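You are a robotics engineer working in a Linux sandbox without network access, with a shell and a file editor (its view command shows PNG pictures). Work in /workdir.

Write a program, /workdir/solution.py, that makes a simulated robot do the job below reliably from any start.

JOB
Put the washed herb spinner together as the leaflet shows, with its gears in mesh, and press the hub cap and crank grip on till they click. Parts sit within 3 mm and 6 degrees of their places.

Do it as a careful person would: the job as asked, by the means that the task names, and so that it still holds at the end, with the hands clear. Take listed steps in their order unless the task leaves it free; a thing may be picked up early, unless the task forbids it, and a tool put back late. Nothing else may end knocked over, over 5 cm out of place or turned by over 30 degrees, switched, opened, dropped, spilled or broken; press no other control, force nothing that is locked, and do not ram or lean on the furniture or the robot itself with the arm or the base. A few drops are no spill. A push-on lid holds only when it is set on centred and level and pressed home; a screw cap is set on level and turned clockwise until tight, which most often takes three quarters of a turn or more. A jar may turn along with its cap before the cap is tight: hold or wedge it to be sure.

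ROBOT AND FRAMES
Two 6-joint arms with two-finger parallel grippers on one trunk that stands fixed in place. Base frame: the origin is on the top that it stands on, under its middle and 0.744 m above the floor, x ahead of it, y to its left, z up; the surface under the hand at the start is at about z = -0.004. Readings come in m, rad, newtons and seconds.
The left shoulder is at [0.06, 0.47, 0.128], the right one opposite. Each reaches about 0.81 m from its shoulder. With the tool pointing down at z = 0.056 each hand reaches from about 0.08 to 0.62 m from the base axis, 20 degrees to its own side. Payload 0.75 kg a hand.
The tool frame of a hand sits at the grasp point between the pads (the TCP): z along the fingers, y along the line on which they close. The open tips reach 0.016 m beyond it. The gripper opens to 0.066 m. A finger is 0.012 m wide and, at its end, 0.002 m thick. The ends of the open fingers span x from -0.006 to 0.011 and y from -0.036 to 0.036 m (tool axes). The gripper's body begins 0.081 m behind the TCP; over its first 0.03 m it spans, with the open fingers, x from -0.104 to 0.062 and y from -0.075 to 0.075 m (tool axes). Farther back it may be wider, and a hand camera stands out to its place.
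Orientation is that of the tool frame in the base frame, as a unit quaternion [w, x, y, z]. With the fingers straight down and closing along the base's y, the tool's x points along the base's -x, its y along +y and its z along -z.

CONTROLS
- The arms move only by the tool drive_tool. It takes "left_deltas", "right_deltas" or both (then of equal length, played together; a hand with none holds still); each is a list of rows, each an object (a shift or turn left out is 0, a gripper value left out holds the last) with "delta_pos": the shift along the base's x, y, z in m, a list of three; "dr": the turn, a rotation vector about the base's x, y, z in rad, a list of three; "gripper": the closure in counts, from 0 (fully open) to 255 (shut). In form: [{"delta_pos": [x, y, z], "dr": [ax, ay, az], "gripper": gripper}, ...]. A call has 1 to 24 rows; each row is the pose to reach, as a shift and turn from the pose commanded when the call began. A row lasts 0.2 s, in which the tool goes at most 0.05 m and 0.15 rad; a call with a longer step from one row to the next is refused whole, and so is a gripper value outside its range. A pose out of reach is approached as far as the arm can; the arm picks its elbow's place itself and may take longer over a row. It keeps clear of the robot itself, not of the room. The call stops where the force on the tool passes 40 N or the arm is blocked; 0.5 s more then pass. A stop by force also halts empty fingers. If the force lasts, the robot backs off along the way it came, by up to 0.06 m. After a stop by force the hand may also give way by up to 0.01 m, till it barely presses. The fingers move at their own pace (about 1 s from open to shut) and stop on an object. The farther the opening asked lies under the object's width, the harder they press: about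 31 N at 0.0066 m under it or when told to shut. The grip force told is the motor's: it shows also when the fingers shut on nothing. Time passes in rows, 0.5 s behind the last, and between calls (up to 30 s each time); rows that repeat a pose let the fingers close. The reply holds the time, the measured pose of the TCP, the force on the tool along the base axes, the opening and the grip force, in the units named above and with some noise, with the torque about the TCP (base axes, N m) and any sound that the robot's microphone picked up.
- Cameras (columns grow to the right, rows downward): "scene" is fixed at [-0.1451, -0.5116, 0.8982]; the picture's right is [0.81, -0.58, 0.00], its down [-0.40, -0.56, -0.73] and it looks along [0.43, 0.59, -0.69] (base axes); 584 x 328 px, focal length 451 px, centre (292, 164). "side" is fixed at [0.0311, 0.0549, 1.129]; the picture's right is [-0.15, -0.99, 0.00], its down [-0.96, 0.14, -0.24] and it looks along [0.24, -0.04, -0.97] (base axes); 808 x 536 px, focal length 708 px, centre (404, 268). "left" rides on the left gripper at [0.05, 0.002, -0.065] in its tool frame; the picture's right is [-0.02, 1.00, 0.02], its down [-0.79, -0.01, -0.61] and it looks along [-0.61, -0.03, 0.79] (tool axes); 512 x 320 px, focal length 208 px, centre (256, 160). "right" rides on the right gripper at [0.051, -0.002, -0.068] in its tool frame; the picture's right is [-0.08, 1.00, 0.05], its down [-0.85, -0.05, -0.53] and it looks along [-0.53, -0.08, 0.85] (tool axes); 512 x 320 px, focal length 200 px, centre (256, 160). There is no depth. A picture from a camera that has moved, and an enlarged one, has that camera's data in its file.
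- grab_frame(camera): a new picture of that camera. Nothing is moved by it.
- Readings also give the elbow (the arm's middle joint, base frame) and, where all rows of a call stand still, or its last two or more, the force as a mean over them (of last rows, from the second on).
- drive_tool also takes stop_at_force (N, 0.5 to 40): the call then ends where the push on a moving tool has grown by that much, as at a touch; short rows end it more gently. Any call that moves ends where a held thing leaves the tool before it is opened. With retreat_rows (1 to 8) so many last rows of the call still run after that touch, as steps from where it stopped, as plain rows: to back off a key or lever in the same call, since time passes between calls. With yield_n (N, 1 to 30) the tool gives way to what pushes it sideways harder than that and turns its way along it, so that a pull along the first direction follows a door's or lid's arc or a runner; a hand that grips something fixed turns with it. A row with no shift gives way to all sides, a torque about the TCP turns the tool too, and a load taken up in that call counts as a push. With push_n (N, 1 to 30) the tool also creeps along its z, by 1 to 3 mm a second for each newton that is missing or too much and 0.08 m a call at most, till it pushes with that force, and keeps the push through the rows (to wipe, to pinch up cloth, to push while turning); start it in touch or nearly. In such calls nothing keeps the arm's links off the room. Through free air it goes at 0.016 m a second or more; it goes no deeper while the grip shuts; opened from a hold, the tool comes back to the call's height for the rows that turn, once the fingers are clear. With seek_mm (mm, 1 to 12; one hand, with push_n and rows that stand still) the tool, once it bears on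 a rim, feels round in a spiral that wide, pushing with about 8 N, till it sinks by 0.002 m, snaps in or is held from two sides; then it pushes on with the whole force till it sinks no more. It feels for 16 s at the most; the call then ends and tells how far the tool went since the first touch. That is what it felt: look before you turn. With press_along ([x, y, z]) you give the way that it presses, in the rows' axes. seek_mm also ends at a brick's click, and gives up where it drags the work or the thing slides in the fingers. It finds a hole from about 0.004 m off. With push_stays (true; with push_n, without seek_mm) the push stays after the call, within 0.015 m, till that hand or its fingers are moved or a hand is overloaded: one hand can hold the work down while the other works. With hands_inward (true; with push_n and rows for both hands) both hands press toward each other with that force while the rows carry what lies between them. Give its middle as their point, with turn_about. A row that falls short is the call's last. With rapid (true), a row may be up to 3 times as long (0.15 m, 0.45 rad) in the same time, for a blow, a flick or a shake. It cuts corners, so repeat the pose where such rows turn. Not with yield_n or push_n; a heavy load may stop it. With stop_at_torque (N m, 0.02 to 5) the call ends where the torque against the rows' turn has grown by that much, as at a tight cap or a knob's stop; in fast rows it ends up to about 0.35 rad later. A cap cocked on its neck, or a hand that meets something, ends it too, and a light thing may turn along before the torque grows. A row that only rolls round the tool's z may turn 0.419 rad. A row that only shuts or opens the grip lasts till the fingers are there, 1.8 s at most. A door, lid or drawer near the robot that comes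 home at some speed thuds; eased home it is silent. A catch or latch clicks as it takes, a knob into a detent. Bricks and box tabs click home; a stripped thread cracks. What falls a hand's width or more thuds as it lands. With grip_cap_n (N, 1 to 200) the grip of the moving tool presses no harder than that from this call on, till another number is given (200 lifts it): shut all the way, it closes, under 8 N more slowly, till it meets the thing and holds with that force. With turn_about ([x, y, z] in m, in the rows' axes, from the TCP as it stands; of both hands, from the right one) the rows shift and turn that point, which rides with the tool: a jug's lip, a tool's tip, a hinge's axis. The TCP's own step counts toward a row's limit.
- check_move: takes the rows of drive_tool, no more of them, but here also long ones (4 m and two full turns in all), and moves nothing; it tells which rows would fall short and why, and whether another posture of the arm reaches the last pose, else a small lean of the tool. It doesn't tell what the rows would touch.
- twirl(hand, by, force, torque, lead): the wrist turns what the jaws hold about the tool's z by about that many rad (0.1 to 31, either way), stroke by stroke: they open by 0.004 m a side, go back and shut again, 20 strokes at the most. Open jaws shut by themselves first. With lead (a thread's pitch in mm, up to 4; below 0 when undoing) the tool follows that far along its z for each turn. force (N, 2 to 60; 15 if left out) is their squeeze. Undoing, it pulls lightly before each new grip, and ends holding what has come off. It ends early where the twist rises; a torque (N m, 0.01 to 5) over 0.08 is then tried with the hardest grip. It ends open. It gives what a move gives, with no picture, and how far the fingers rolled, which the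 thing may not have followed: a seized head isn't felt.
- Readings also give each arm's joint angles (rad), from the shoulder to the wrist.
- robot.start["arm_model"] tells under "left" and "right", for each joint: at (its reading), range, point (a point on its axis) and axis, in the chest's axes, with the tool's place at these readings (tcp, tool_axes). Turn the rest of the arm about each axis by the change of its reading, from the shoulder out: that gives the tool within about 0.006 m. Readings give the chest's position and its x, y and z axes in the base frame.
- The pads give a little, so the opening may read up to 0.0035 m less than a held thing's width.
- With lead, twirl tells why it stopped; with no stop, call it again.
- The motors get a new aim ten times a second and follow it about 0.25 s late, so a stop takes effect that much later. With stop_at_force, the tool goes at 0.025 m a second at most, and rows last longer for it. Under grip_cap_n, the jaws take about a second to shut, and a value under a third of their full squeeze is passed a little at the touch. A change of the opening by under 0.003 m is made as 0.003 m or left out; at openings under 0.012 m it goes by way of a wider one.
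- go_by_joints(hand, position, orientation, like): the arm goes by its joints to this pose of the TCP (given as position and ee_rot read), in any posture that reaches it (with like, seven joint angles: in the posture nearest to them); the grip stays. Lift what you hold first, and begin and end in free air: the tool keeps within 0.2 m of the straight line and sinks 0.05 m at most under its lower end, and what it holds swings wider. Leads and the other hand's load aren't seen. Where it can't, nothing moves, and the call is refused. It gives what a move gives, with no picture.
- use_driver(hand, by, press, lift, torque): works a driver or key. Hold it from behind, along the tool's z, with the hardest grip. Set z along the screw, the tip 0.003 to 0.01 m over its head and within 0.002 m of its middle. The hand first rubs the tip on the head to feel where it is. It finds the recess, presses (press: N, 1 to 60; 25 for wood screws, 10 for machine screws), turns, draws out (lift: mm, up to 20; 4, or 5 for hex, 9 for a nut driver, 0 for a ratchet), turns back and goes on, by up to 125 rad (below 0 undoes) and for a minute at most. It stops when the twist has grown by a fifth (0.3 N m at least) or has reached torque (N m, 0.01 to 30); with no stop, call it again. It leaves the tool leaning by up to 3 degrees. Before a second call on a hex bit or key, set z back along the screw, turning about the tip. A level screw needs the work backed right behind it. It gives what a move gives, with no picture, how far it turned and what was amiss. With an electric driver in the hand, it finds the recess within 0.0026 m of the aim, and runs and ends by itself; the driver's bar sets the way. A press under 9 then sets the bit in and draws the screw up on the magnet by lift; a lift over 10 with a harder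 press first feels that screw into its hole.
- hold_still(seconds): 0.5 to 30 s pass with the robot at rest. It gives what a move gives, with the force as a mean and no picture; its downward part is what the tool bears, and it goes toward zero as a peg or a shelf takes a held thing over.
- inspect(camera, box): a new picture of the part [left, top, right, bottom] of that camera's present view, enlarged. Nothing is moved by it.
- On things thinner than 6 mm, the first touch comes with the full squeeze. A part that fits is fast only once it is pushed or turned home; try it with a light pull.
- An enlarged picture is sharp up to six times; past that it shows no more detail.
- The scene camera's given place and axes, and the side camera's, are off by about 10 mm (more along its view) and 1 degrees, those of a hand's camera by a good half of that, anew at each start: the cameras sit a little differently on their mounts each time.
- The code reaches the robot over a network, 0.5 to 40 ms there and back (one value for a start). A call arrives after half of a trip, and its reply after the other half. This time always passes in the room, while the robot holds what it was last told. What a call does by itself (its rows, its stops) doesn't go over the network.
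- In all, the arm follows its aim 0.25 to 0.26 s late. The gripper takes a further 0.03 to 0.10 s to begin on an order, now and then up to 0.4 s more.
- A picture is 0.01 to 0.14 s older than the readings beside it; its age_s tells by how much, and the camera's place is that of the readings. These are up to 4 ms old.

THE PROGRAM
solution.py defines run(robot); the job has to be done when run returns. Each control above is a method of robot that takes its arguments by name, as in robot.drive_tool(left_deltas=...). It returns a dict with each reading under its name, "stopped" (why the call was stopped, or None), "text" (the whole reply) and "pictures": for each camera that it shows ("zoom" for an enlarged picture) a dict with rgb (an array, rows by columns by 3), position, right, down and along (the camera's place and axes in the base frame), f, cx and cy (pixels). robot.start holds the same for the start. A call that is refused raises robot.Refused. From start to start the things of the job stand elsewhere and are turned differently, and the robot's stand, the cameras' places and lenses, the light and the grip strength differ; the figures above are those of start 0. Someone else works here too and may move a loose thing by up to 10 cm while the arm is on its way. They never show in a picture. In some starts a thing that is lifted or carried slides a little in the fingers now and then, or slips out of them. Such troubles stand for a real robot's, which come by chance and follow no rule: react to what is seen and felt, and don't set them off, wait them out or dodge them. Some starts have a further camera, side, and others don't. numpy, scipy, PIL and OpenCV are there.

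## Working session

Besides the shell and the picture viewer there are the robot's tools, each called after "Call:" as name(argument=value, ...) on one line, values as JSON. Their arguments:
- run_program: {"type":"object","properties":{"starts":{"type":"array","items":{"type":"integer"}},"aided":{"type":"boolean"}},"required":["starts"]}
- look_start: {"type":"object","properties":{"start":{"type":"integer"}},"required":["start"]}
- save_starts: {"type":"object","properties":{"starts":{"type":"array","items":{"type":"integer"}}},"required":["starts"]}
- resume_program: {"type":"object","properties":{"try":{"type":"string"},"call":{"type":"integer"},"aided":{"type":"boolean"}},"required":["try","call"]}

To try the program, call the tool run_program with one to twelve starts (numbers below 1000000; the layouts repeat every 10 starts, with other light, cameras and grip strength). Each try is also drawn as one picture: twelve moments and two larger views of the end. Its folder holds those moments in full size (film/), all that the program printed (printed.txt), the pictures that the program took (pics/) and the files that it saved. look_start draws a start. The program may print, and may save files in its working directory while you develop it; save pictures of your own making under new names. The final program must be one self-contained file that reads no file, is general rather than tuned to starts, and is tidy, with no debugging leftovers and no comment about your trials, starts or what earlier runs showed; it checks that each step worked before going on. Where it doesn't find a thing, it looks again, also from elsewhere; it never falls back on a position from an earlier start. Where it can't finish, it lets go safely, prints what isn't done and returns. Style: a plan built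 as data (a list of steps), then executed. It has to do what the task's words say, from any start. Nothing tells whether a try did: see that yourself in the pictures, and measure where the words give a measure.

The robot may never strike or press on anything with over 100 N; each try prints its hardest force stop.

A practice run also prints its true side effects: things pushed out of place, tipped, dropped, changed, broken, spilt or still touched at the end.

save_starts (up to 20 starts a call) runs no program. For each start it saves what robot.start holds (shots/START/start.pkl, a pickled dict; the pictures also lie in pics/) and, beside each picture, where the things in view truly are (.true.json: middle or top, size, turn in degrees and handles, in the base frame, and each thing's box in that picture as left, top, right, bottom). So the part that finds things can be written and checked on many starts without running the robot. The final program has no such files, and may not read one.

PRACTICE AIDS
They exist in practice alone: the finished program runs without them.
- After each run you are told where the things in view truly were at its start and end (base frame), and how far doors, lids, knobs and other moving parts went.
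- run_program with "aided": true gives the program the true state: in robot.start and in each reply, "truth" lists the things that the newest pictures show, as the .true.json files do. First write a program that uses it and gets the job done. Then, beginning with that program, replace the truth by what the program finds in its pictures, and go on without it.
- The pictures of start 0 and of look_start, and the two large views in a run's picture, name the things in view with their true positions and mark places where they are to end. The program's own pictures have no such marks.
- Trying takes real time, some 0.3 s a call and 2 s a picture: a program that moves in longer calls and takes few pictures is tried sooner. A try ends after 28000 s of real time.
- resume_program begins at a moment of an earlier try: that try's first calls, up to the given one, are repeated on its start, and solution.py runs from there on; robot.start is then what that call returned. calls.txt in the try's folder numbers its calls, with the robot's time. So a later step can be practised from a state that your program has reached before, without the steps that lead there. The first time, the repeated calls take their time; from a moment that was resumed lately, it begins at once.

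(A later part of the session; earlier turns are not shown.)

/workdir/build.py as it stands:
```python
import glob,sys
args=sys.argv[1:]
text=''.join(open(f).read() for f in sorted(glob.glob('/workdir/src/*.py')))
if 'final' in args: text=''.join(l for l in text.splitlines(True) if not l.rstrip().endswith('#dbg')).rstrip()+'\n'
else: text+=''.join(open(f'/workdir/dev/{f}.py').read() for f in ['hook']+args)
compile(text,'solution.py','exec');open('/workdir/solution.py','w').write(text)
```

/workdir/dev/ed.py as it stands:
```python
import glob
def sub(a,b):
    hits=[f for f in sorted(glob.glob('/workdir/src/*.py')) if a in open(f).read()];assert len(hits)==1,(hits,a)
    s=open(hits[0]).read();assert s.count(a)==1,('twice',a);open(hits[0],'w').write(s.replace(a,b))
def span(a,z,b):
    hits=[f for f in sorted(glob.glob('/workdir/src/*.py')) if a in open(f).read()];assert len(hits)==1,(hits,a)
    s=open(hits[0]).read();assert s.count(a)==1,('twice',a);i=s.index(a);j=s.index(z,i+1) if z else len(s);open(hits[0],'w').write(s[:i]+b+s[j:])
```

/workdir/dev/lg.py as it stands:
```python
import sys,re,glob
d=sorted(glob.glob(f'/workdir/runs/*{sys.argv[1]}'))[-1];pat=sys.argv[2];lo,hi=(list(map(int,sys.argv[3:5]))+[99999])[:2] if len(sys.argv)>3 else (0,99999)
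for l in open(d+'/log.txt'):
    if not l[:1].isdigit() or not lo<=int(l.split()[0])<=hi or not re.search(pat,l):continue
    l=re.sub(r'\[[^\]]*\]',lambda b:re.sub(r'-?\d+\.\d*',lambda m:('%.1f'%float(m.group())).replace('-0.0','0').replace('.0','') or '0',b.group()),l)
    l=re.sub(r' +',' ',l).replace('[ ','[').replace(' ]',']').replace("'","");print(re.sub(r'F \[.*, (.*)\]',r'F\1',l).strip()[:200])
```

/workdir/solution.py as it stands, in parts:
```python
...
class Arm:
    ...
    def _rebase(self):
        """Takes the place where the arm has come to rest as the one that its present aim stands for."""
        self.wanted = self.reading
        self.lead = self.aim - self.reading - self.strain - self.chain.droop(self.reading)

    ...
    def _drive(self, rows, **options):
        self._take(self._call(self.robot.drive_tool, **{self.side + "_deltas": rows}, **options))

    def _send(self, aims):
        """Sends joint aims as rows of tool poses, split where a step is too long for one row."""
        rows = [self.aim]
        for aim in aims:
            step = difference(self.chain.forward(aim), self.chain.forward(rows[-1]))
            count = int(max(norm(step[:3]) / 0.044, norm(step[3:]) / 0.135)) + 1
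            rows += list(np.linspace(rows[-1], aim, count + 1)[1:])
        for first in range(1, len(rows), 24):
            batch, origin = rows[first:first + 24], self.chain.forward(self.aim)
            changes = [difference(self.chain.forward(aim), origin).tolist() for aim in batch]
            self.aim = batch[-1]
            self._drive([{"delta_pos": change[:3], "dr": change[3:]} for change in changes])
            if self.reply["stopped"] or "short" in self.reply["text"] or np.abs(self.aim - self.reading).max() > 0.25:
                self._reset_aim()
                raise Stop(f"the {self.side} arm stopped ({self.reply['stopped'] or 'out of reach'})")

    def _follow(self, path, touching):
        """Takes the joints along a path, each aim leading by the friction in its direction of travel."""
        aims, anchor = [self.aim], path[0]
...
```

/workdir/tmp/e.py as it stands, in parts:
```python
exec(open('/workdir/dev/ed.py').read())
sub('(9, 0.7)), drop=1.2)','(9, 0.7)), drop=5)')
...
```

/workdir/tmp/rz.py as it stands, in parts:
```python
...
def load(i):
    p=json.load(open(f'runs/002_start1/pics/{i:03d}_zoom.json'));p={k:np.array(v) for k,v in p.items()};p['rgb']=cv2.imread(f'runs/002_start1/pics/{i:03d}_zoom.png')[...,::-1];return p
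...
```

```bash
cd /workdir && python dev/lg.py 072_start157 'move|NOTE|SETBACK|TEXT|PICK|ELBOW' 558 578 | cut -c1-260; grep -h "refused a call" runs/0[3-7]*/log.txt | cut -c1-200; python - <<'EOF'
import pickle,numpy as np
np.set_printoptions(precision=2,suppress=True,linewidth=200)
f=open('/workdir/runs/072_start157/views.pkl','rb')
while True:
    try:d=pickle.load(f)
    except EOFError:break
    if 560<=d['n']<=576 and 'q' in d: print(d['n'],d['side'],'q',d['q'],'aim',d['aim'],'wanted',d['wanted'])
EOF
```

```text
560 move left [0 0 35 0 0 0] miss [-0.6 0.4 -0.3 0.1 0.2 0.1] W [1.3 1 0.9 0.3 0.6 0.6]
564 NOTE slip idler 2 4
564 SETBACK the held thing left the tool
566 move right [-1.8 0.3 -1.8 -0.2 0.4 0.1] miss [-2.3 -0.4 -2.9 -0.1 0.5 0] W [0.8 0.8 1.4 0.4 1.3 0.6]
568 SETBACK the robot refused a call (row 7 steps farther than a row can; nothing moved)
570 move right [-2.6 -0.4 -3.5 -0.1 0.6 0] miss [-2.6 -1 -3.4 -0.3 0.3 0] W [0.8 0.8 1.4 0.4 1.3 0.6]
575 move left [0 0 38.6 0 0 0] miss [0.3 1 -1.1 -0.3 0.1 0.3] W [1.3 1 0.9 0.3 0.6 0.6]
577 move right [7.6 1.1 9.4 0.6 -1.5 0] miss [1.6 0.2 2.1 0 -0.3 0] W [0.8 0.8 1.4 0.4 1.3 0.6]
578 move left [90.7 -342.6 49.7 0.3 -0.3 -106.3] miss [-1.3 2.1 -1.7 0.4 -0.3 0.7] W [1.3 1 0.9 0.3 0.6 0.6]
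355 PRELUDE the robot refused a call (row 1 steps farther than a row can; nothing moved)
568 SETBACK the robot refused a call (row 7 steps farther than a row can; nothing moved)
560 left q [-0.2  -0.2   2.4   0.05  0.94 -0.1 ] aim [-0.2  -0.23  2.39  0.05  0.94 -0.11] wanted [-0.2  -0.2   2.4   0.05  0.94 -0.11]
563 left q [-0.04 -0.35  2.14  0.05  1.35 -0.04] aim [-0.04 -0.36  2.12  0.05  1.35 -0.03] wanted [0.7  0.31 1.36 0.05 1.48 0.  ]
564 left q [-0.03 -0.35  2.14  0.05  1.35 -0.04] aim [-0.04 -0.36  2.12  0.05  1.35 -0.03] wanted [0.7  0.31 1.36 0.05 1.48 0.  ]
566 right q [ 0.02 -0.44  1.87 -0.06  1.74  0.09] aim [ 0.02 -0.46  1.87 -0.07  1.75  0.09] wanted [ 0.02 -0.44  1.86 -0.06  1.74  0.09]
567 right q [ 0.02 -0.44  1.88 -0.06  1.74  0.09] aim [ 0.02 -0.46  1.87 -0.07  1.75  0.09] wanted [ 0.02 -0.44  1.86 -0.06  1.74  0.09]
568 right q [ 0.02 -0.44  1.88 -0.06  1.74  0.09] aim [ 0.02 -0.46  1.87 -0.07  1.75  0.09] wanted [ 0.02 -0.44  1.86 -0.06  1.74  0.09]
570 right q [ 0.02 -0.45  1.89 -0.07  1.74  0.09] aim [ 0.02 -0.46  1.88 -0.07  1.74  0.09] wanted [ 0.02 -0.44  1.88 -0.06  1.74  0.09]
571 right q [ 0.02 -0.45  1.9  -0.07  1.74  0.09] aim [ 0.02 -0.46  1.88 -0.07  1.74  0.09] wanted [ 0.02 -0.44  1.88 -0.06  1.74  0.09]
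572 right q [ 0.02 -0.45  1.9  -0.07  1.74  0.09] aim [ 0.02 -0.46  1.88 -0.07  1.74  0.09] wanted [ 0.02 -0.44  1.88 -0.06  1.74  0.09]
573 left q [-0.7  -0.31  2.12  0.05  1.34 -0.33] aim [-0.03 -0.37  2.13  0.05  1.35 -0.04] wanted [-0.03 -0.35  2.14  0.05  1.35 -0.03]
574 left q [-0.7  -0.31  2.12  0.05  1.34 -0.33] aim [-0.7  -0.32  2.1   0.05  1.34 -0.33] wanted [-0.7  -0.31  2.12  0.05  1.34 -0.33]
575 left q [-0.71 -0.33  2.    0.05  1.47 -0.33] aim [-0.7  -0.35  1.99  0.05  1.47 -0.33] wanted [-0.7  -0.33  2.01  0.05  1.47 -0.33]
576 left q [-0.71 -0.33  2.    0.05  1.47 -0.33] aim [-0.7  -0.35  1.99  0.05  1.47 -0.33] wanted [-0.7  -0.33  2.01  0.05  1.47 -0.33]
```

```bash
cd /workdir && python - <<'EOF'
exec(open('dev/ed.py').read())
sub('''            self.aim = batch[-1]
            self._drive([{"delta_pos": change[:3], "dr": change[3:]} for change in changes])
''','''            try:
                self._drive([{"delta_pos": change[:3], "dr": change[3:]} for change in changes])
            except Setback:
                self._rebase()
                raise
            self.aim = batch[-1]
''')
EOF
python build.py final && python tmp/lint.py; awk 'length>120' solution.py; grep -n "note\|#dbg\|open(\|truth\|pickle" solution.py; md5sum solution.py; cp solution.py tmp/final_v7.py; rm -rf tmp/src_final7; cp -r src tmp/src_final7; sed -n 1,30p solution.py; grep -n "#" solution.py | grep -v -- "-----" | cut -c1-170
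```

```text
['snap']
adaa1b5dc8440b1896e2d958597e8039  solution.py
"""Puts the herb spinner together: basket, drive plate, lid, pinion, idlers, crank wheel, hub cap, crank grip.

Each part is found by its colour and then measured by fitting its known outline to the hand camera's
pictures. The held part and its seat are measured in the same view, so the arm's own errors cancel.
"""
import re
from contextlib import suppress
from dataclasses import dataclass, field, replace
from functools import partial
from itertools import product

import cv2
import numpy as np
from scipy.optimize import least_squares
from scipy.spatial.transform import Rotation

MM = 1e-3
DEG = np.pi / 180
UP = np.array([0.0, 0.0, 1.0])
WORK_AREA = (0.06, 0.66), (-0.36, 0.68)
norm, inv = np.linalg.norm, np.linalg.inv


# ---------------------------------------------------------------- geometry

def rot(vector):
    return Rotation.from_rotvec(np.array(vector, float)).as_matrix()


def rot_z(angle):
182:    KNUCKLE = 21, 38, -33  # the outer corner of a finger's thick base
244:    gap: float = 9  # by how much they open to let go of it on its seat
251:    period: float  # the angle after which they repeat
252:    step: float = 2.0  # the angle between two turns that are tried,
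253:    slack: float = 0.15  # and how far off an edge may lie in such a try
254:    least: int = 16  # how many of their points have to be in view
261:    tone: tuple  # weights of log red, green and blue that set it off from the table
262:    rims: tuple  # (radius, height) of the circles that make its silhouette
265:    lean: float = 0.0  # how far the hand may lean while fitting it
266:    rests: tuple = ()  # the tilts at which it may come to lie after a fall,
267:    rescue: Hold = None  # and where it is taken then
371:    marked: bool = False  # whether the edges that show its turn were seen
757:        # The motors ignore a tiny step, unless it comes together with a roll of the wrist.
886:    pose: np.ndarray = None  # of the middle of its foot, or None while it isn't found
887:    hand: np.ndarray = None  # its pose in the tool frame, while it is held
889:    missed: bool = False  # whether it has been sought in vain since it was last held
890:    failed: list = field(default_factory=list)  # the grasps with which it could not be taken
915:    # x, y and heading of the hand, and how far it seeks from there
1149:ROLLING_TIP = 0.0, 0.0, 18.5 * MM  # on the wrist's axis, and clear of what lies under the part that is turned
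1172:    tip: tuple = tuple(TIP)  # the point of the hand that goes to the part's hold
1294:    base: str  # the seated part by which its place is found
1295:    seat: tuple  # where its foot ends, in the frame of the base
1296:    gates: tuple  # (height over the seat, tolerance) of each place at which it has to thread in
1297:    mate: str = None  # the part to which its turn is matched,
1298:    phase: object = None  # and the rule for that
1299:    drop: float = 0.0  # how far over its seat it may be let go
1317:    swings: tuple  # in degrees; they dwindle, so that the gears end in the middle of their play
1423:        # The arm's own errors differ far from the seat, so a small shift that is seen from there is no real one.
1551:        play = 6 * MM if self.step.on_pin else 2.8 * MM  # a base can turn unseen while its pins are covered
```

Call:
run_program(starts=[176,177,178,179,180,181,182,183,184,185])

```text
start 176: the program ran to its end; ended at 764 s after 1056 calls; force stops 0; side effects: none; picture: runs/073_start176/film.png
truly, at the start (base frame, m): spinner bowl middle [0.395, 0.217, 0.033], turned -121.0 degrees; spinner basket middle [0.486, 0.408, 0.024], turned -106.0 degrees; drive plate middle [0.283, 0.409, 0.02], turned -60.0 degrees; spinner lid middle [0.467, -0.039, 0.007], turned -98.0 degrees; pinion gear middle [0.32, -0.101, 0.003], turned -63.0 degrees; idler gear middle [0.384, -0.114, 0.003], turned -85.0 degrees; idler gear middle [0.269, 0.179, 0.003], turned -81.0 degrees; idler gear middle [0.206, 0.142, 0.003], turned -75.0 degrees; crank wheel middle [0.282, 0.014, 0.015], turned -74.0 degrees; hub cap middle [0.272, 0.27, 0.001], turned 118.0 degrees; crank grip middle [0.385, 0.543, 0.007], turned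 80.0 degrees; filter housing middle [0.365, -0.195, 0.057], turned 116.0 degrees; filter housing middle [0.27, -0.233, 0.057], turned 86.0 degrees; filter housing middle [0.474, -0.271, 0.057], turned 91.0 degrees; carbon cartridge middle [0.245, -0.316, 0.04], turned -88.0 degrees; resin cartridge middle [0.343, -0.325, 0.04], turned -124.0 degrees
truly, at the end (base frame, m): spinner bowl middle [0.396, 0.218, 0.033], turned -122.0 degrees; spinner basket middle [0.395, 0.218, 0.032], turned -173.0 degrees; drive plate middle [0.396, 0.218, 0.082], turned -155.0 degrees; spinner lid middle [0.395, 0.218, 0.078], turned -87.0 degrees; pinion gear middle [0.396, 0.217, 0.085], turned 86.0 degrees; idler gear middle [0.417, 0.233, 0.085], turned -175.0 degrees; idler gear middle [0.397, 0.192, 0.085], turned -80.0 degrees; idler gear middle [0.372, 0.23, 0.085], turned 16.0 degrees; crank wheel middle [0.395, 0.218, 0.097], turned -110.0 degrees; hub cap middle [0.396, 0.218, 0.107], turned 98.0 degrees; crank grip middle [0.384, 0.186, 0.115], turned -30.0 degrees; seal ring middle [0.233, -0.424, 0.01], turned -90.0 degrees; seal ring middle [0.233, -0.521, 0.01], turned -90.0 degrees; purple lolly stick middle [0.28, 0.632, 0.042], turned -71.0 degrees; resin cartridge middle [0.343, -0.325, 0.04], turned -124.0 degrees; carbon cartridge middle [0.245, -0.316, 0.04], turned -88.0 degrees

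start 177: the program ran to its end; ended at 647 s after 869 calls; force stops 0; side effects: none; picture: runs/073_start177/film.png
truly, at the start (base frame, m): spinner bowl middle [0.382, 0.192, 0.036], turned -80.0 degrees; spinner basket middle [0.239, 0.383, 0.026], turned -87.0 degrees; drive plate middle [0.495, 0.407, 0.022], turned -88.0 degrees; spinner lid middle [0.472, 0.044, 0.008], turned -88.0 degrees; pinion gear middle [0.248, 0.141, 0.003], turned -71.0 degrees; idler gear middle [0.294, 0.513, 0.003], turned -101.0 degrees; idler gear middle [0.342, -0.112, 0.003], turned -91.0 degrees; idler gear middle [0.184, 0.207, 0.003], turned -105.0 degrees; crank wheel middle [0.312, 0.018, 0.016], turned -105.0 degrees; hub cap middle [0.182, -0.022, 0.001], turned 118.0 degrees; crank grip middle [0.204, 0.277, 0.008], turned 57.0 degrees; resin cartridge middle [0.335, -0.353, 0.04], turned -115.0 degrees; filter base middle [0.443, -0.534, 0.017], turned -115.0 degrees; sediment cartridge middle [0.448, -0.334, 0.04], turned -108.0 degrees; filter housing middle [0.416, -0.257, 0.055], turned 113.0 degrees; seal ring middle [0.231, -0.489, 0.009], turned -83.0 degrees
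truly, at the end (base frame, m): spinner bowl middle [0.381, 0.191, 0.036], turned -79.0 degrees; spinner basket middle [0.381, 0.191, 0.035], turned -171.0 degrees; drive plate middle [0.38, 0.191, 0.089], turned 168.0 degrees; spinner lid middle [0.381, 0.192, 0.084], turned 151.0 degrees; pinion gear middle [0.38, 0.191, 0.091], turned 170.0 degrees; idler gear middle [0.404, 0.205, 0.091], turned -81.0 degrees; idler gear middle [0.381, 0.164, 0.091], turned 160.0 degrees; idler gear middle [0.356, 0.205, 0.091], turned -31.0 degrees; crank wheel middle [0.38, 0.191, 0.105], turned -111.0 degrees; hub cap middle [0.38, 0.191, 0.115], turned -6.0 degrees; crank grip middle [0.367, 0.156, 0.124], turned 77.0 degrees; resin cartridge middle [0.335, -0.353, 0.04], turned -115.0 degrees; seal ring middle [0.231, -0.489, 0.009], turned -83.0 degrees; seal rest middle [0.231, -0.489, 0.0], turned -83.0 degrees; seal ring middle [0.22, -0.398, 0.009], turned -83.0 degrees; carbon cartridge middle [0.265, -0.314, 0.04], turned -87.0 degrees

start 178: the program ran to its end; ended at 680 s after 965 calls; force stops 0; side effects: none; picture: runs/073_start178/film.png
truly, at the start (base frame, m): spinner bowl middle [0.396, 0.136, 0.038], turned -78.0 degrees; spinner basket middle [0.299, 0.34, 0.028], turned -100.0 degrees; drive plate middle [0.486, 0.364, 0.024], turned -76.0 degrees; spinner lid middle [0.449, -0.062, 0.01], turned -78.0 degrees; pinion gear middle [0.254, 0.116, 0.005], turned -113.0 degrees; idler gear middle [0.196, 0.15, 0.005], turned -93.0 degrees; idler gear middle [0.266, 0.163, 0.005], turned -96.0 degrees; idler gear middle [0.373, 0.448, 0.005], turned -74.0 degrees; crank wheel middle [0.266, -0.055, 0.018], turned -93.0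 degrees; hub cap middle [0.282, -0.143, 0.003], turned 83.0 degrees; crank grip middle [0.309, -0.205, 0.01], turned 56.0 degrees; filter housing middle [0.356, -0.247, 0.058], turned 40.0 degrees; filter housing middle [0.26, -0.287, 0.058], turned 116.0 degrees; filter housing middle [0.451, -0.306, 0.058], turned 102.0 degrees; carbon cartridge middle [0.265, -0.386, 0.042], turned -111.0 degrees; herb spinner leaflet middle [0.688, 0.123, 0.14], turned -94.0 degrees
truly, at the end (base frame, m): spinner bowl middle [0.395, 0.136, 0.038], turned -78.0 degrees; spinner basket middle [0.395, 0.136, 0.037], turned -175.0 degrees; drive plate middle [0.393, 0.136, 0.09], turned -170.0 degrees; spinner lid middle [0.394, 0.136, 0.085], turned -60.0 degrees; pinion gear middle [0.394, 0.136, 0.093], turned 130.0 degrees; idler gear middle [0.408, 0.112, 0.093], turned -21.0 degrees; idler gear middle [0.366, 0.136, 0.093], turned -67.0 degrees; idler gear middle [0.407, 0.159, 0.093], turned -68.0 degrees; crank wheel middle [0.393, 0.136, 0.106], turned -123.0 degrees; hub cap middle [0.393, 0.136, 0.116], turned 27.0 degrees; crank grip middle [0.373, 0.105, 0.125], turned -90.0 degrees; purple lolly stick middle [0.275, 0.602, 0.044], turned -89.0 degrees; carbon cartridge middle [0.265, -0.386, 0.042], turned -111.0 degrees; orange lolly stick middle [0.35, 0.604, 0.044], turned -89.0 degrees; resin cartridge middle [0.359, -0.371, 0.042], turned -108.0 degrees; seal ring middle [0.201, -0.5, 0.013], turned -104.0 degrees

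start 179: the program ran to its end; ended at 715 s after 1022 calls; force stops 0; side effects: none; picture: runs/073_start179/film.png
truly, at the start (base frame, m): spinner bowl middle [0.38, 0.207, 0.034], turned -101.0 degrees; spinner basket middle [0.279, 0.39, 0.025], turned -108.0 degrees; drive plate middle [0.471, 0.399, 0.021], turned -90.0 degrees; spinner lid middle [0.458, 0.006, 0.008], turned -87.0 degrees; pinion gear middle [0.253, 0.084, 0.004], turned -62.0 degrees; idler gear middle [0.409, -0.142, 0.004], turned -124.0 degrees; idler gear middle [0.226, 0.155, 0.004], turned -93.0 degrees; idler gear middle [0.306, 0.505, 0.004], turned -68.0 degrees; crank wheel middle [0.305, -0.021, 0.016], turned -60.0 degrees; hub cap middle [0.162, 0.23, 0.002], turned 72.0 degrees; crank grip middle [0.332, -0.162, 0.009], turned 95.0 degrees; filter housing middle [0.249, -0.27, 0.061], turned 99.0 degrees; filter housing middle [0.397, -0.255, 0.061], turned 96.0 degrees; orange lolly stick middle [0.372, 0.632, 0.043], turned -104.0 degrees; green lolly stick middle [0.445, 0.613, 0.043], turned -104.0 degrees; filter housing middle [0.501, -0.243, 0.061], turned 52.0 degrees
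truly, at the end (base frame, m): spinner bowl middle [0.38, 0.207, 0.034], turned -101.0 degrees; spinner basket middle [0.381, 0.208, 0.033], turned 176.0 degrees; drive plate middle [0.382, 0.207, 0.083], turned 157.0 degrees; spinner lid middle [0.381, 0.207, 0.078], turned -104.0 degrees; pinion gear middle [0.381, 0.208, 0.085], turned -143.0 degrees; idler gear middle [0.406, 0.215, 0.085], turned 143.0 degrees; idler gear middle [0.363, 0.225, 0.085], turned -24.0 degrees; idler gear middle [0.375, 0.182, 0.085], turned -47.0 degrees; crank wheel middle [0.382, 0.207, 0.097], turned 37.0 degrees; hub cap middle [0.382, 0.207, 0.106], turned 6.0 degrees; crank grip middle [0.409, 0.228, 0.115], turned -31.0 degrees; carbon cartridge middle [0.296, -0.388, 0.041], turned -45.0 degrees; seal ring middle [0.199, -0.464, 0.01], turned -84.0 degrees; purple lolly stick middle [0.3, 0.651, 0.043], turned -104.0 degrees; orange lolly stick middle [0.372, 0.632, 0.043], turned -104.0 degrees; resin cartridge middle [0.321, -0.318, 0.041], turned -72.0 degrees

start 180: the program ran to its end; ended at 760 s after 1169 calls; force stops 0; side effects: none; picture: runs/073_start180/film.png
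truly, at the start (base frame, m): spinner bowl middle [0.38, 0.183, 0.036], turned -63.0 degrees; spinner basket middle [0.268, 0.36, 0.026], turned -121.0 degrees; drive plate middle [0.453, 0.37, 0.023], turned -97.0 degrees; spinner lid middle [0.459, -0.045, 0.009], turned -102.0 degrees; pinion gear middle [0.518, 0.448, 0.005], turned -72.0 degrees; idler gear middle [0.269, -0.138, 0.005], turned -94.0 degrees; idler gear middle [0.26, 0.169, 0.005], turned -111.0 degrees; idler gear middle [0.256, 0.121, 0.005], turned -63.0 degrees; crank wheel middle [0.322, -0.016, 0.017], turned -99.0 degrees; hub cap middle [0.225, 0.013, 0.003], turned 87.0 degrees; crank grip middle [0.173, 0.218, 0.009], turned 78.0 degrees; sediment cartridge middle [0.452, -0.395, 0.042], turned -106.0 degrees; resin cartridge middle [0.34, -0.371, 0.042], turned -116.0 degrees; filter base middle [0.369, -0.571, 0.019], turned -107.0 degrees; filter housing middle [0.486, -0.293, 0.056], turned 103.0 degrees; seal ring middle [0.226, -0.458, 0.012], turned -92.0 degrees
truly, at the end (base frame, m): spinner bowl middle [0.379, 0.183, 0.036], turned -62.0 degrees; spinner basket middle [0.378, 0.183, 0.035], turned -132.0 degrees; drive plate middle [0.378, 0.183, 0.086], turned 154.0 degrees; spinner lid middle [0.378, 0.182, 0.081], turned -84.0 degrees; pinion gear middle [0.378, 0.183, 0.088], turned 155.0 degrees; idler gear middle [0.354, 0.193, 0.088], turned 19.0 degrees; idler gear middle [0.381, 0.156, 0.088], turned -78.0 degrees; idler gear middle [0.4, 0.197, 0.088], turned -67.0 degrees; crank wheel middle [0.378, 0.182, 0.1], turned -89.0 degrees; hub cap middle [0.378, 0.183, 0.11], turned 39.0 degrees; crank grip middle [0.378, 0.147, 0.119], turned 115.0 degrees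; resin cartridge middle [0.34, -0.371, 0.042], turned -116.0 degrees; purple lolly stick middle [0.29, 0.614, 0.044], turned -92.0 degrees; carbon cartridge middle [0.209, -0.366, 0.042], turned -140.0 degrees; seal ring middle [0.226, -0.458, 0.012], turned -92.0 degrees; orange lolly stick middle [0.365, 0.612, 0.044], turned -92.0 degrees

start 181: the program ran to its end; ended at 711 s after 985 calls; force stops 0; side effects: none; picture: runs/073_start181/film.png
truly, at the start (base frame, m): spinner bowl middle [0.424, 0.183, 0.036], turned -88.0 degrees; spinner basket middle [0.486, 0.329, 0.026], turned -93.0 degrees; drive plate middle [0.259, 0.361, 0.023], turned -89.0 degrees; spinner lid middle [0.442, -0.026, 0.009], turned -67.0 degrees; pinion gear middle [0.239, 0.217, 0.005], turned -39.0 degrees; idler gear middle [0.301, 0.171, 0.005], turned -76.0 degrees; idler gear middle [0.378, -0.137, 0.005], turned -70.0 degrees; idler gear middle [0.328, -0.107, 0.005], turned -89.0 degrees; crank wheel middle [0.292, 0.002, 0.017], turned -125.0 degrees; hub cap middle [0.2, 0.08, 0.003], turned 124.0 degrees; crank grip middle [0.421, 0.446, 0.009], turned 71.0 degrees; filter base middle [0.387, -0.556, 0.02], turned -89.0 degrees; resin cartridge middle [0.375, -0.335, 0.042], turned -136.0 degrees; sediment cartridge middle [0.494, -0.339, 0.042], turned -140.0 degrees; carbon cartridge middle [0.286, -0.332, 0.042], turned -43.0 degrees; seal ring middle [0.234, -0.462, 0.011], turned -109.0 degrees
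truly, at the end (base frame, m): spinner bowl middle [0.424, 0.184, 0.036], turned -88.0 degrees; spinner basket middle [0.424, 0.185, 0.035], turned 165.0 degrees; drive plate middle [0.423, 0.184, 0.086], turned 166.0 degrees; spinner lid middle [0.424, 0.185, 0.081], turned -23.0 degrees; pinion gear middle [0.424, 0.184, 0.089], turned -132.0 degrees; idler gear middle [0.448, 0.174, 0.089], turned -34.0 degrees; idler gear middle [0.421, 0.211, 0.089], turned -152.0 degrees; idler gear middle [0.402, 0.169, 0.089], turned 39.0 degrees; crank wheel middle [0.423, 0.184, 0.101], turned -113.0 degrees; hub cap middle [0.423, 0.184, 0.111], turned 89.0 degrees; crank grip middle [0.41, 0.151, 0.12], turned -48.0 degrees; seal ring middle [0.234, -0.462, 0.011], turned -109.0 degrees; carbon cartridge middle [0.286, -0.332, 0.042], turned -43.0 degrees; purple lolly stick middle [0.233, 0.628, 0.044], turned -87.0 degrees; orange lolly stick middle [0.308, 0.632, 0.044], turned -87.0 degrees; resin cartridge middle [0.375, -0.335, 0.042], turned -136.0 degrees

start 182: the program ran to its end; ended at 758 s after 1026 calls; force stops 0; side effects: none; picture: runs/073_start182/film.png
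truly, at the start (base frame, m): spinner bowl middle [0.449, 0.158, 0.039], turned -63.0 degrees; spinner basket middle [0.477, 0.379, 0.029], turned -102.0 degrees; drive plate middle [0.315, 0.378, 0.026], turned -80.0 degrees; spinner lid middle [0.483, -0.02, 0.012], turned -83.0 degrees; pinion gear middle [0.245, 0.234, 0.008], turned -87.0 degrees; idler gear middle [0.307, 0.491, 0.008], turned -116.0 degrees; idler gear middle [0.318, 0.15, 0.008], turned -108.0 degrees; idler gear middle [0.304, 0.071, 0.008], turned -82.0 degrees; crank wheel middle [0.289, -0.04, 0.02], turned -61.0 degrees; hub cap middle [0.424, -0.161, 0.006], turned 73.0 degrees; crank grip middle [0.294, -0.113, 0.013], turned 60.0 degrees; sediment cartridge middle [0.451, -0.36, 0.045], turned -60.0 degrees; filter base middle [0.398, -0.554, 0.023], turned -81.0 degrees; carbon cartridge middle [0.294, -0.372, 0.045], turned -99.0 degrees; resin cartridge middle [0.352, -0.33, 0.045], turned -121.0 degrees; seal ring middle [0.227, -0.542, 0.015], turned -71.0 degrees
truly, at the end (base frame, m): spinner bowl middle [0.449, 0.157, 0.039], turned -63.0 degrees; spinner basket middle [0.449, 0.156, 0.038], turned -62.0 degrees; drive plate middle [0.449, 0.156, 0.089], turned -27.0 degrees; spinner lid middle [0.448, 0.156, 0.084], turned -107.0 degrees; pinion gear middle [0.448, 0.156, 0.092], turned 35.0 degrees; idler gear middle [0.474, 0.162, 0.092], turned -3.0 degrees; idler gear middle [0.441, 0.131, 0.092], turned -99.0 degrees; idler gear middle [0.43, 0.174, 0.092], turned -124.0 degrees; crank wheel middle [0.448, 0.156, 0.104], turned 86.0 degrees; hub cap middle [0.449, 0.156, 0.113], turned -23.0 degrees; crank grip middle [0.451, 0.191, 0.122], turned 88.0 degrees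; carbon cartridge middle [0.294, -0.372, 0.045], turned -99.0 degrees; purple lolly stick middle [0.254, 0.627, 0.047], turned -82.0 degrees; seal ring middle [0.196, -0.455, 0.015], turned -71.0 degrees; seal ring middle [0.227, -0.542, 0.015], turned -71.0 degrees; orange lolly stick middle [0.328, 0.637, 0.047], turned -82.0 degrees

start 183: the program ran to its end; ended at 644 s after 953 calls; force stops 0; side effects: none; picture: runs/073_start183/film.png
truly, at the start (base frame, m): spinner bowl middle [0.367, 0.237, 0.038], turned -86.0 degrees; spinner basket middle [0.438, 0.434, 0.029], turned -74.0 degrees; drive plate middle [0.286, 0.413, 0.026], turned -70.0 degrees; spinner lid middle [0.455, 0.041, 0.012], turned -91.0 degrees; pinion gear middle [0.365, -0.064, 0.008], turned -120.0 degrees; idler gear middle [0.206, 0.243, 0.008], turned -44.0 degrees; idler gear middle [0.261, 0.194, 0.008], turned -91.0 degrees; idler gear middle [0.348, 0.533, 0.008], turned -116.0 degrees; crank wheel middle [0.318, 0.027, 0.02], turned -77.0 degrees; hub cap middle [0.218, -0.023, 0.006], turned 99.0 degrees; crank grip middle [0.214, 0.147, 0.013], turned 138.0 degrees; filter housing middle [0.322, -0.189, 0.057], turned 102.0 degrees; purple lolly stick middle [0.27, 0.632, 0.047], turned -70.0 degrees; filter housing middle [0.405, -0.202, 0.057], turned 124.0 degrees; orange lolly stick middle [0.34, 0.657, 0.047], turned -70.0 degrees; green lolly stick middle [0.411, 0.683, 0.047], turned -70.0 degrees
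truly, at the end (base frame, m): spinner bowl middle [0.367, 0.235, 0.038], turned -86.0 degrees; spinner basket middle [0.367, 0.236, 0.038], turned -169.0 degrees; drive plate middle [0.366, 0.235, 0.088], turned -152.0 degrees; spinner lid middle [0.366, 0.236, 0.083], turned -151.0 degrees; pinion gear middle [0.366, 0.235, 0.09], turned 148.0 degrees; idler gear middle [0.367, 0.262, 0.09], turned 65.0 degrees; idler gear middle [0.343, 0.223, 0.09], turned -77.0 degrees; crank wheel middle [0.366, 0.235, 0.103], turned -100.0 degrees; hub cap middle [0.366, 0.235, 0.112], turned -27.0 degrees; crank grip middle [0.36, 0.201, 0.121], turned 175.0 degrees; seal ring middle [0.301, -0.459, 0.015], turned -90.0 degrees; purple lolly stick middle [0.27, 0.632, 0.047], turned -70.0 degrees; seal ring middle [0.3, -0.558, 0.015], turned -90.0 degrees; carbon cartridge middle [0.345, -0.331, 0.045], turned -83.0 degrees; seal rest middle [0.3, -0.558, 0.006], turned -90.0 degrees; orange lolly stick middle [0.34, 0.657, 0.047], turned -70.0 degrees

start 184: the program ran to its end; ended at 740 s after 1025 calls; force stops 0; side effects: none; picture: runs/073_start184/film.png
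truly, at the start (base frame, m): spinner bowl middle [0.408, 0.157, 0.033], turned -84.0 degrees; spinner basket middle [0.246, 0.369, 0.023], turned -121.0 degrees; drive plate middle [0.455, 0.406, 0.02], turned -80.0 degrees; spinner lid middle [0.468, -0.068, 0.007], turned -103.0 degrees; pinion gear middle [0.237, 0.5, 0.003], turned -98.0 degrees; idler gear middle [0.262, 0.233, 0.003], turned -93.0 degrees; idler gear middle [0.225, 0.157, 0.003], turned -84.0 degrees; idler gear middle [0.327, -0.175, 0.003], turned -127.0 degrees; crank wheel middle [0.282, -0.045, 0.015], turned -83.0 degrees; hub cap middle [0.256, 0.041, 0.001], turned 112.0 degrees; crank grip middle [0.358, -0.103, 0.007], turned 102.0 degrees; sediment cartridge middle [0.485, -0.409, 0.04], turned -105.0 degrees; filter housing middle [0.343, -0.33, 0.051], turned 102.0 degrees; filter base middle [0.405, -0.563, 0.016], turned -113.0 degrees; resin cartridge middle [0.284, -0.381, 0.04], turned -107.0 degrees; seal ring middle [0.237, -0.504, 0.009], turned -108.0 degrees
truly, at the end (base frame, m): spinner bowl middle [0.409, 0.156, 0.033], turned -84.0 degrees; spinner basket middle [0.409, 0.156, 0.032], turned 176.0 degrees; drive plate middle [0.408, 0.156, 0.081], turned 172.0 degrees; spinner lid middle [0.408, 0.156, 0.077], turned -84.0 degrees; pinion gear middle [0.408, 0.156, 0.084], turned 112.0 degrees; idler gear middle [0.385, 0.166, 0.084], turned 24.0 degrees; idler gear middle [0.41, 0.131, 0.084], turned -1.0 degrees; idler gear middle [0.428, 0.171, 0.084], turned 119.0 degrees; crank wheel middle [0.407, 0.155, 0.096], turned -106.0 degrees; hub cap middle [0.408, 0.156, 0.105], turned 50.0 degrees; crank grip middle [0.398, 0.122, 0.114], turned 125.0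 degrees; resin cartridge middle [0.284, -0.381, 0.04], turned -107.0 degrees; purple lolly stick middle [0.278, 0.612, 0.042], turned -91.0 degrees; carbon cartridge middle [0.217, -0.375, 0.04], turned -78.0 degrees; filter housing middle [0.343, -0.33, 0.051], turned 102.0 degrees; orange lolly stick middle [0.353, 0.611, 0.042], turned -91.0 degrees

start 185: the program ran to its end; ended at 692 s after 1024 calls; force stops 0; side effects: none; picture: runs/073_start185/film.png
truly, at the start (base frame, m): spinner bowl middle [0.388, 0.118, 0.032], turned -100.0 degrees; spinner basket middle [0.529, 0.311, 0.022], turned -99.0 degrees; drive plate middle [0.358, 0.325, 0.019], turned -75.0 degrees; spinner lid middle [0.477, -0.038, 0.005], turned -74.0 degrees; pinion gear middle [0.49, 0.4, 0.001], turned -95.0 degrees; idler gear middle [0.322, -0.096, 0.001], turned -98.0 degrees; idler gear middle [0.24, 0.145, 0.001], turned -96.0 degrees; idler gear middle [0.226, 0.078, 0.001], turned -133.0 degrees; crank wheel middle [0.25, -0.042, 0.013], turned -92.0 degrees; hub cap middle [0.234, 0.248, -0.002], turned 80.0 degrees; crank grip middle [0.158, -0.138, 0.005], turned 112.0 degrees; sediment cartridge middle [0.421, -0.381, 0.038], turned -59.0 degrees; resin cartridge middle [0.352, -0.379, 0.038], turned -83.0 degrees; carbon cartridge middle [0.272, -0.392, 0.038], turned -42.0 degrees; filter base middle [0.4, -0.58, 0.016], turned -119.0 degrees; filter housing middle [0.485, -0.303, 0.053], turned 122.0 degrees
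truly, at the end (base frame, m): spinner bowl middle [0.388, 0.118, 0.032], turned -100.0 degrees; spinner basket middle [0.388, 0.117, 0.031], turned -143.0 degrees; drive plate middle [0.387, 0.117, 0.082], turned -161.0 degrees; spinner lid middle [0.388, 0.117, 0.077], turned -71.0 degrees; pinion gear middle [0.388, 0.117, 0.084], turned 80.0 degrees; idler gear middle [0.362, 0.123, 0.084], turned 145.0 degrees; idler gear middle [0.397, 0.092, 0.084], turned 0.0 degrees; idler gear middle [0.405, 0.137, 0.084], turned -71.0 degrees; crank wheel middle [0.387, 0.117, 0.097], turned -148.0 degrees; hub cap middle [0.387, 0.117, 0.106], turned -1.0 degrees; crank grip middle [0.357, 0.099, 0.115], turned 179.0 degrees; carbon cartridge middle [0.272, -0.392, 0.038], turned -42.0 degrees; purple lolly stick middle [0.368, 0.594, 0.04], turned -97.0 degrees; resin cartridge middle [0.352, -0.379, 0.038], turned -83.0 degrees; seal ring middle [0.213, -0.482, 0.007], turned -107.0 degrees; filter housing middle [0.189, -0.309, 0.053], turned 40.0 degrees
```

```bash
cd /workdir && md5sum solution.py tmp/final_v7.py && wc -l solution.py && python -c "import ast;ast.parse(open('solution.py').read());print('ok')" && grep -n -E "open\(|truth|np\.load|pickle|imwrite|\.save\(" solution.py | head; ls -d */ | head -20; ls -d */073_* 2>/dev/null; cat dev/fr.py
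```

```text
adaa1b5dc8440b1896e2d958597e8039  solution.py
adaa1b5dc8440b1896e2d958597e8039  tmp/final_v7.py
1888 solution.py
ok
dev/
pics/
runs/
shots/
src/
start0/
tmp/
runs/073_start176
runs/073_start177
runs/073_start178
runs/073_start179
runs/073_start180
runs/073_start181
runs/073_start182
runs/073_start183
runs/073_start184
runs/073_start185
"fr.py RUN t0 t1 [count] [cols] [k]: whole hand-camera frames of a run without logs"
import glob,os,sys,cv2,numpy as np
d=glob.glob('/workdir/runs/'+sys.argv[1])[0];a=[float(x) for x in sys.argv[2:]]+[12,4,.62][len(sys.argv)-4:]
fs=sorted((f for f in glob.glob(d+'/pics/*.png') if not os.path.basename(f).startswith('000')),key=lambda f:int(os.path.basename(f).split('_')[0]))
C=[l.split() for l in open(d+'/calls.txt') if l[:1].isdigit() and ('grab_frame' in l or 'inspect' in l)]
S=[(c,f) for c,f in zip(C[len(C)-len(fs):],fs) if c[3]=='grab_frame' and a[0]<=float(c[1])<=a[1]];print([c[1] for c,f in S])
S=[S[int(i)] for i in np.unique(np.linspace(0,len(S)-1,int(a[2])).round())];I=[]
for c,f in S:
    i=cv2.resize(cv2.imread(f),None,fx=a[4],fy=a[4],interpolation=cv2.INTER_AREA);cv2.putText(i,c[0]+' '+c[1],(2,12),0,.45,(0,255,255));I.append(i)
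n=int(a[3]);I+=[I[0]*0]*(-len(I)%n);cv2.imwrite('/workdir/tmp/a.png',np.vstack([np.hstack(I[k:k+n]) for k in range(0,len(I),n)]))
```

```bash
cd /workdir && for d in $(ls -d */073_* 2>/dev/null); do echo "== $d: $(wc -l < $d/calls.txt) calls"; cat $d/printed.txt | cut -c1-200 | head -8; done; d=$(ls -d */073_start180); ls $d; head -5 $d/calls.txt | cut -c1-300
```

```text
== runs/073_start176: 1056 calls
== runs/073_start177: 869 calls
== runs/073_start178: 965 calls
== runs/073_start179: 1022 calls
== runs/073_start180: 1169 calls
== runs/073_start181: 985 calls
== runs/073_start182: 1026 calls
== runs/073_start183: 953 calls
== runs/073_start184: 1025 calls
== runs/073_start185: 1024 calls
calls.txt
film
film.png
pics
printed.txt
solution.py
1 1.0 s drive_tool
2 1.9 s drive_tool
3 2.8 s drive_tool
4 3.8 s drive_tool
5 4.7 s drive_tool
```

```bash
cd /workdir && python dev/fr.py 073_start183 380 520 16 4 .7; cp tmp/a.png tmp/chk183.png; for d in runs/073_*; do echo "$d $(tail -1 $d/calls.txt) | $(md5sum < $d/solution.py | cut -c1-8) | $(cut -d' ' -f4- $d/calls.txt | sort | uniq -c | sort -rn | awk '{$1=$1};1' | cut -c1-70 | tr '\n' ';')"; done
```

```text
['380.0', '381.8', '383.1', '385.0', '390.4', '398.7', '401.7', '403.5', '405.4', '406.9', '408.3', '410.2', '414.0', '416.6', '418.3', '419.5', '420.8', '422.1', '423.5', '425.4', '427.0', '433.2', '435.2', '437.3', '439.1', '441.1', '446.1', '448.2', '449.9', '451.7', '452.8', '454.2', '456.1', '460.9', '463.7', '466.4', '468.0', '469.2', '470.3', '471.5', '473.0', '474.4', '479.8', '485.4', '487.1', '488.7', '490.2', '491.6', '493.5', '497.9', '500.3', '502.1', '503.3', '504.7', '506.3', '512.3', '513.9', '516.9', '518.1']
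runs/073_start176 1056 763.9 s drive_tool | adaa1b5d | 423 inspect;384 drive_tool;248 grab_frame;1 go_by_joints;
runs/073_start177 869 647.4 s drive_tool | adaa1b5d | 329 drive_tool;327 inspect;213 grab_frame;
runs/073_start178 965 680.0 s drive_tool | adaa1b5d | 377 inspect;352 drive_tool;236 grab_frame;
runs/073_start179 1022 714.6 s drive_tool | adaa1b5d | 413 inspect;365 drive_tool;244 grab_frame;
runs/073_start180 1169 760.0 s drive_tool | adaa1b5d | 504 inspect;396 drive_tool;269 grab_frame;
runs/073_start181 985 710.5 s drive_tool | adaa1b5d | 390 inspect;360 drive_tool;235 grab_frame;
runs/073_start182 1026 758.4 s drive_tool | adaa1b5d | 401 inspect;375 drive_tool;250 grab_frame;
runs/073_start183 953 643.6 s drive_tool | adaa1b5d | 369 inspect;352 drive_tool;231 grab_frame;1 go_by_joints;
runs/073_start184 1025 739.5 s drive_tool | adaa1b5d | 403 inspect;373 drive_tool;249 grab_frame;
runs/073_start185 1024 691.5 s drive_tool | adaa1b5d | 424 inspect;362 drive_tool;238 grab_frame;
```

View /workdir/runs/073_start180/film.png

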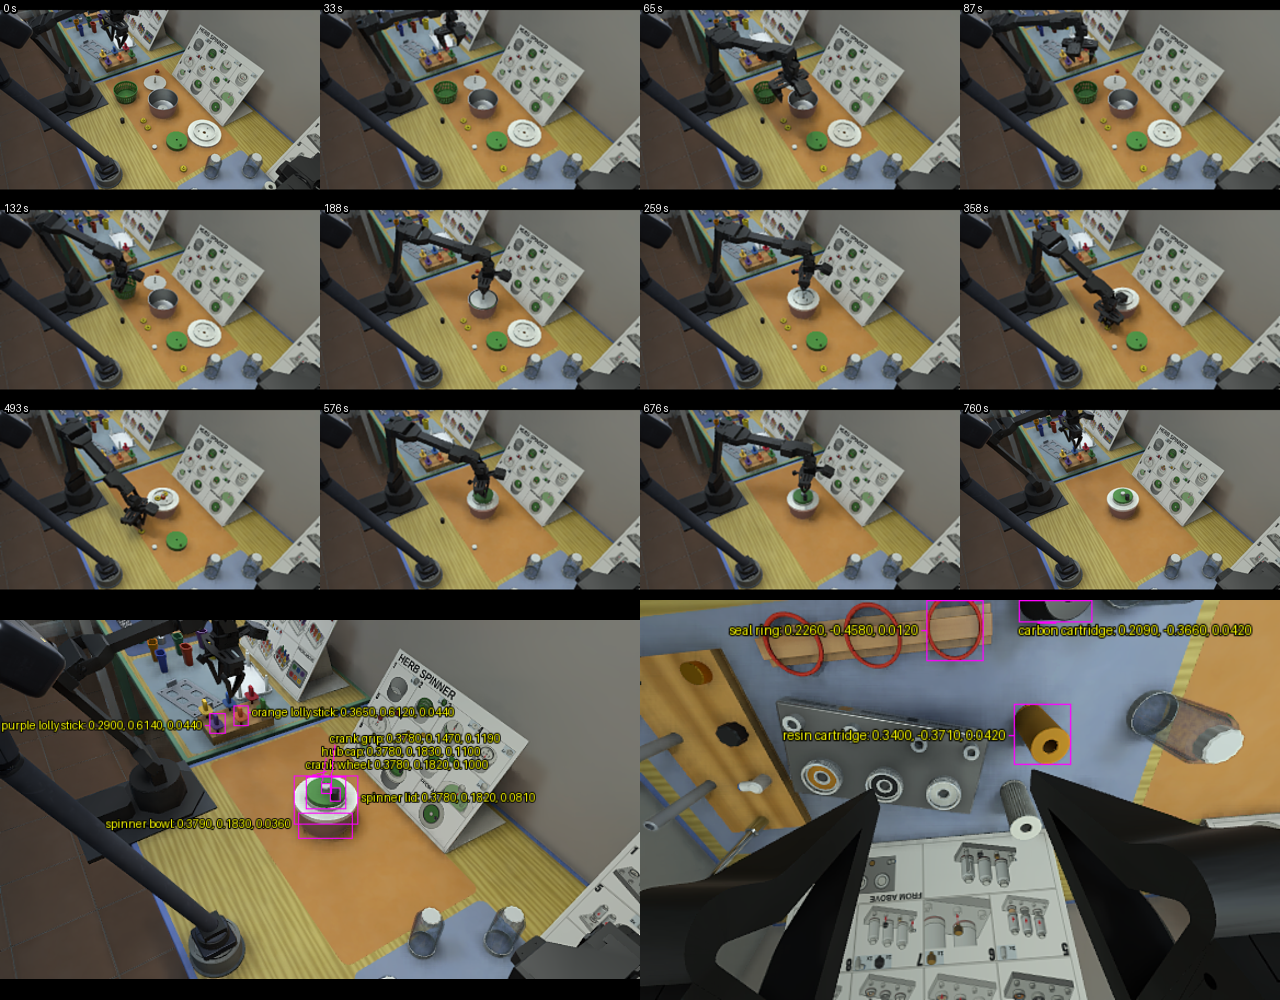

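View /workdir/tmp/chk183.png

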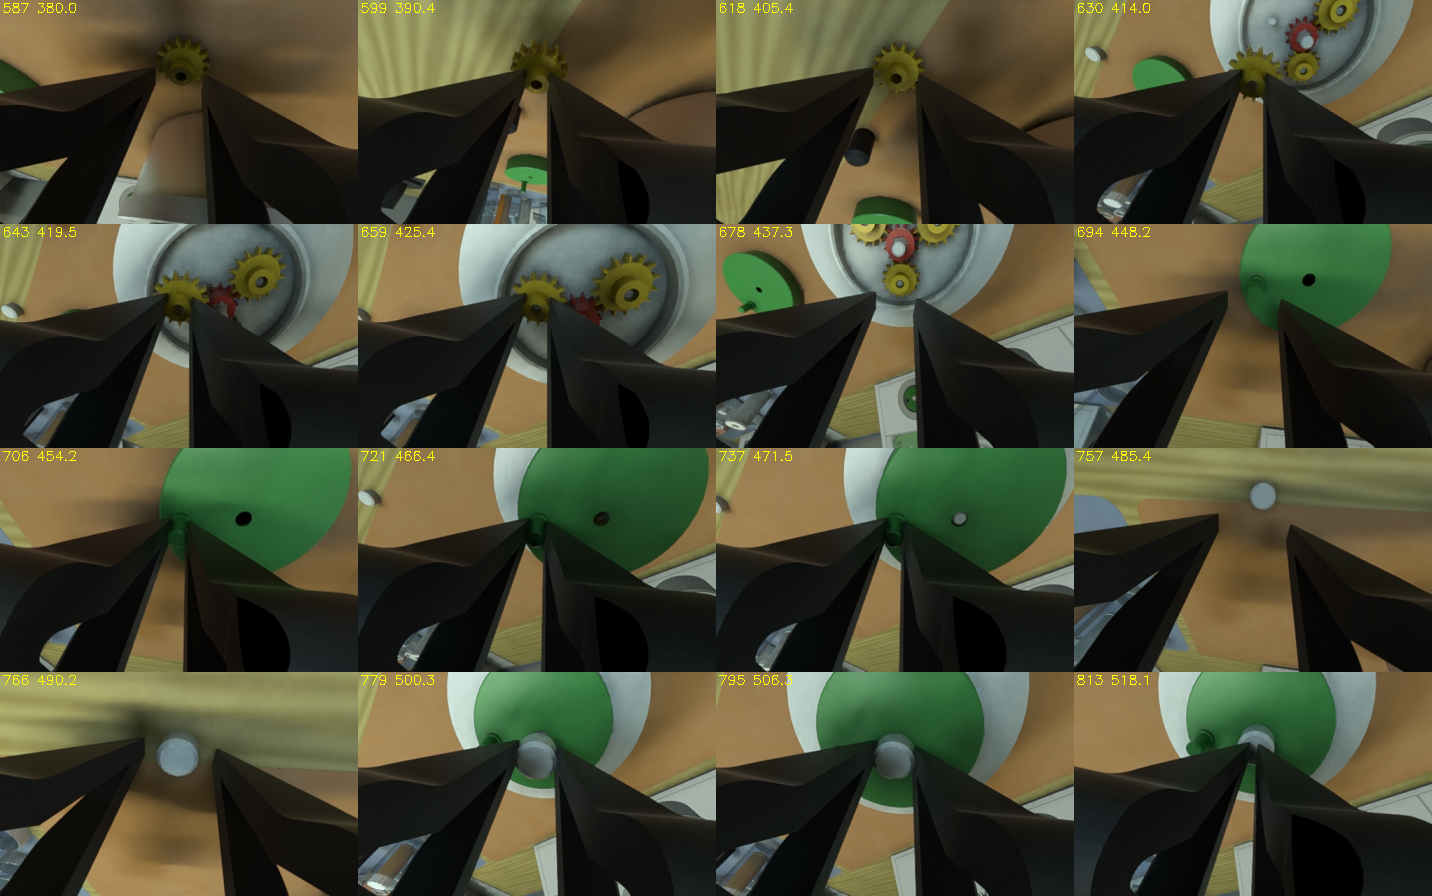

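```bash
cd /workdir && python dev/fr.py 073_start183 433 442 4 2 1 >/dev/null; cp tmp/a.png tmp/chk183b.png; for s in 176 177 178 179 180 181 182 183 184 185; do python dev/fr.py 073_start$s 100 800 110 10 .3 >/dev/null; cp tmp/a.png tmp/scan$s.png; done
```

```text
(no output)
```

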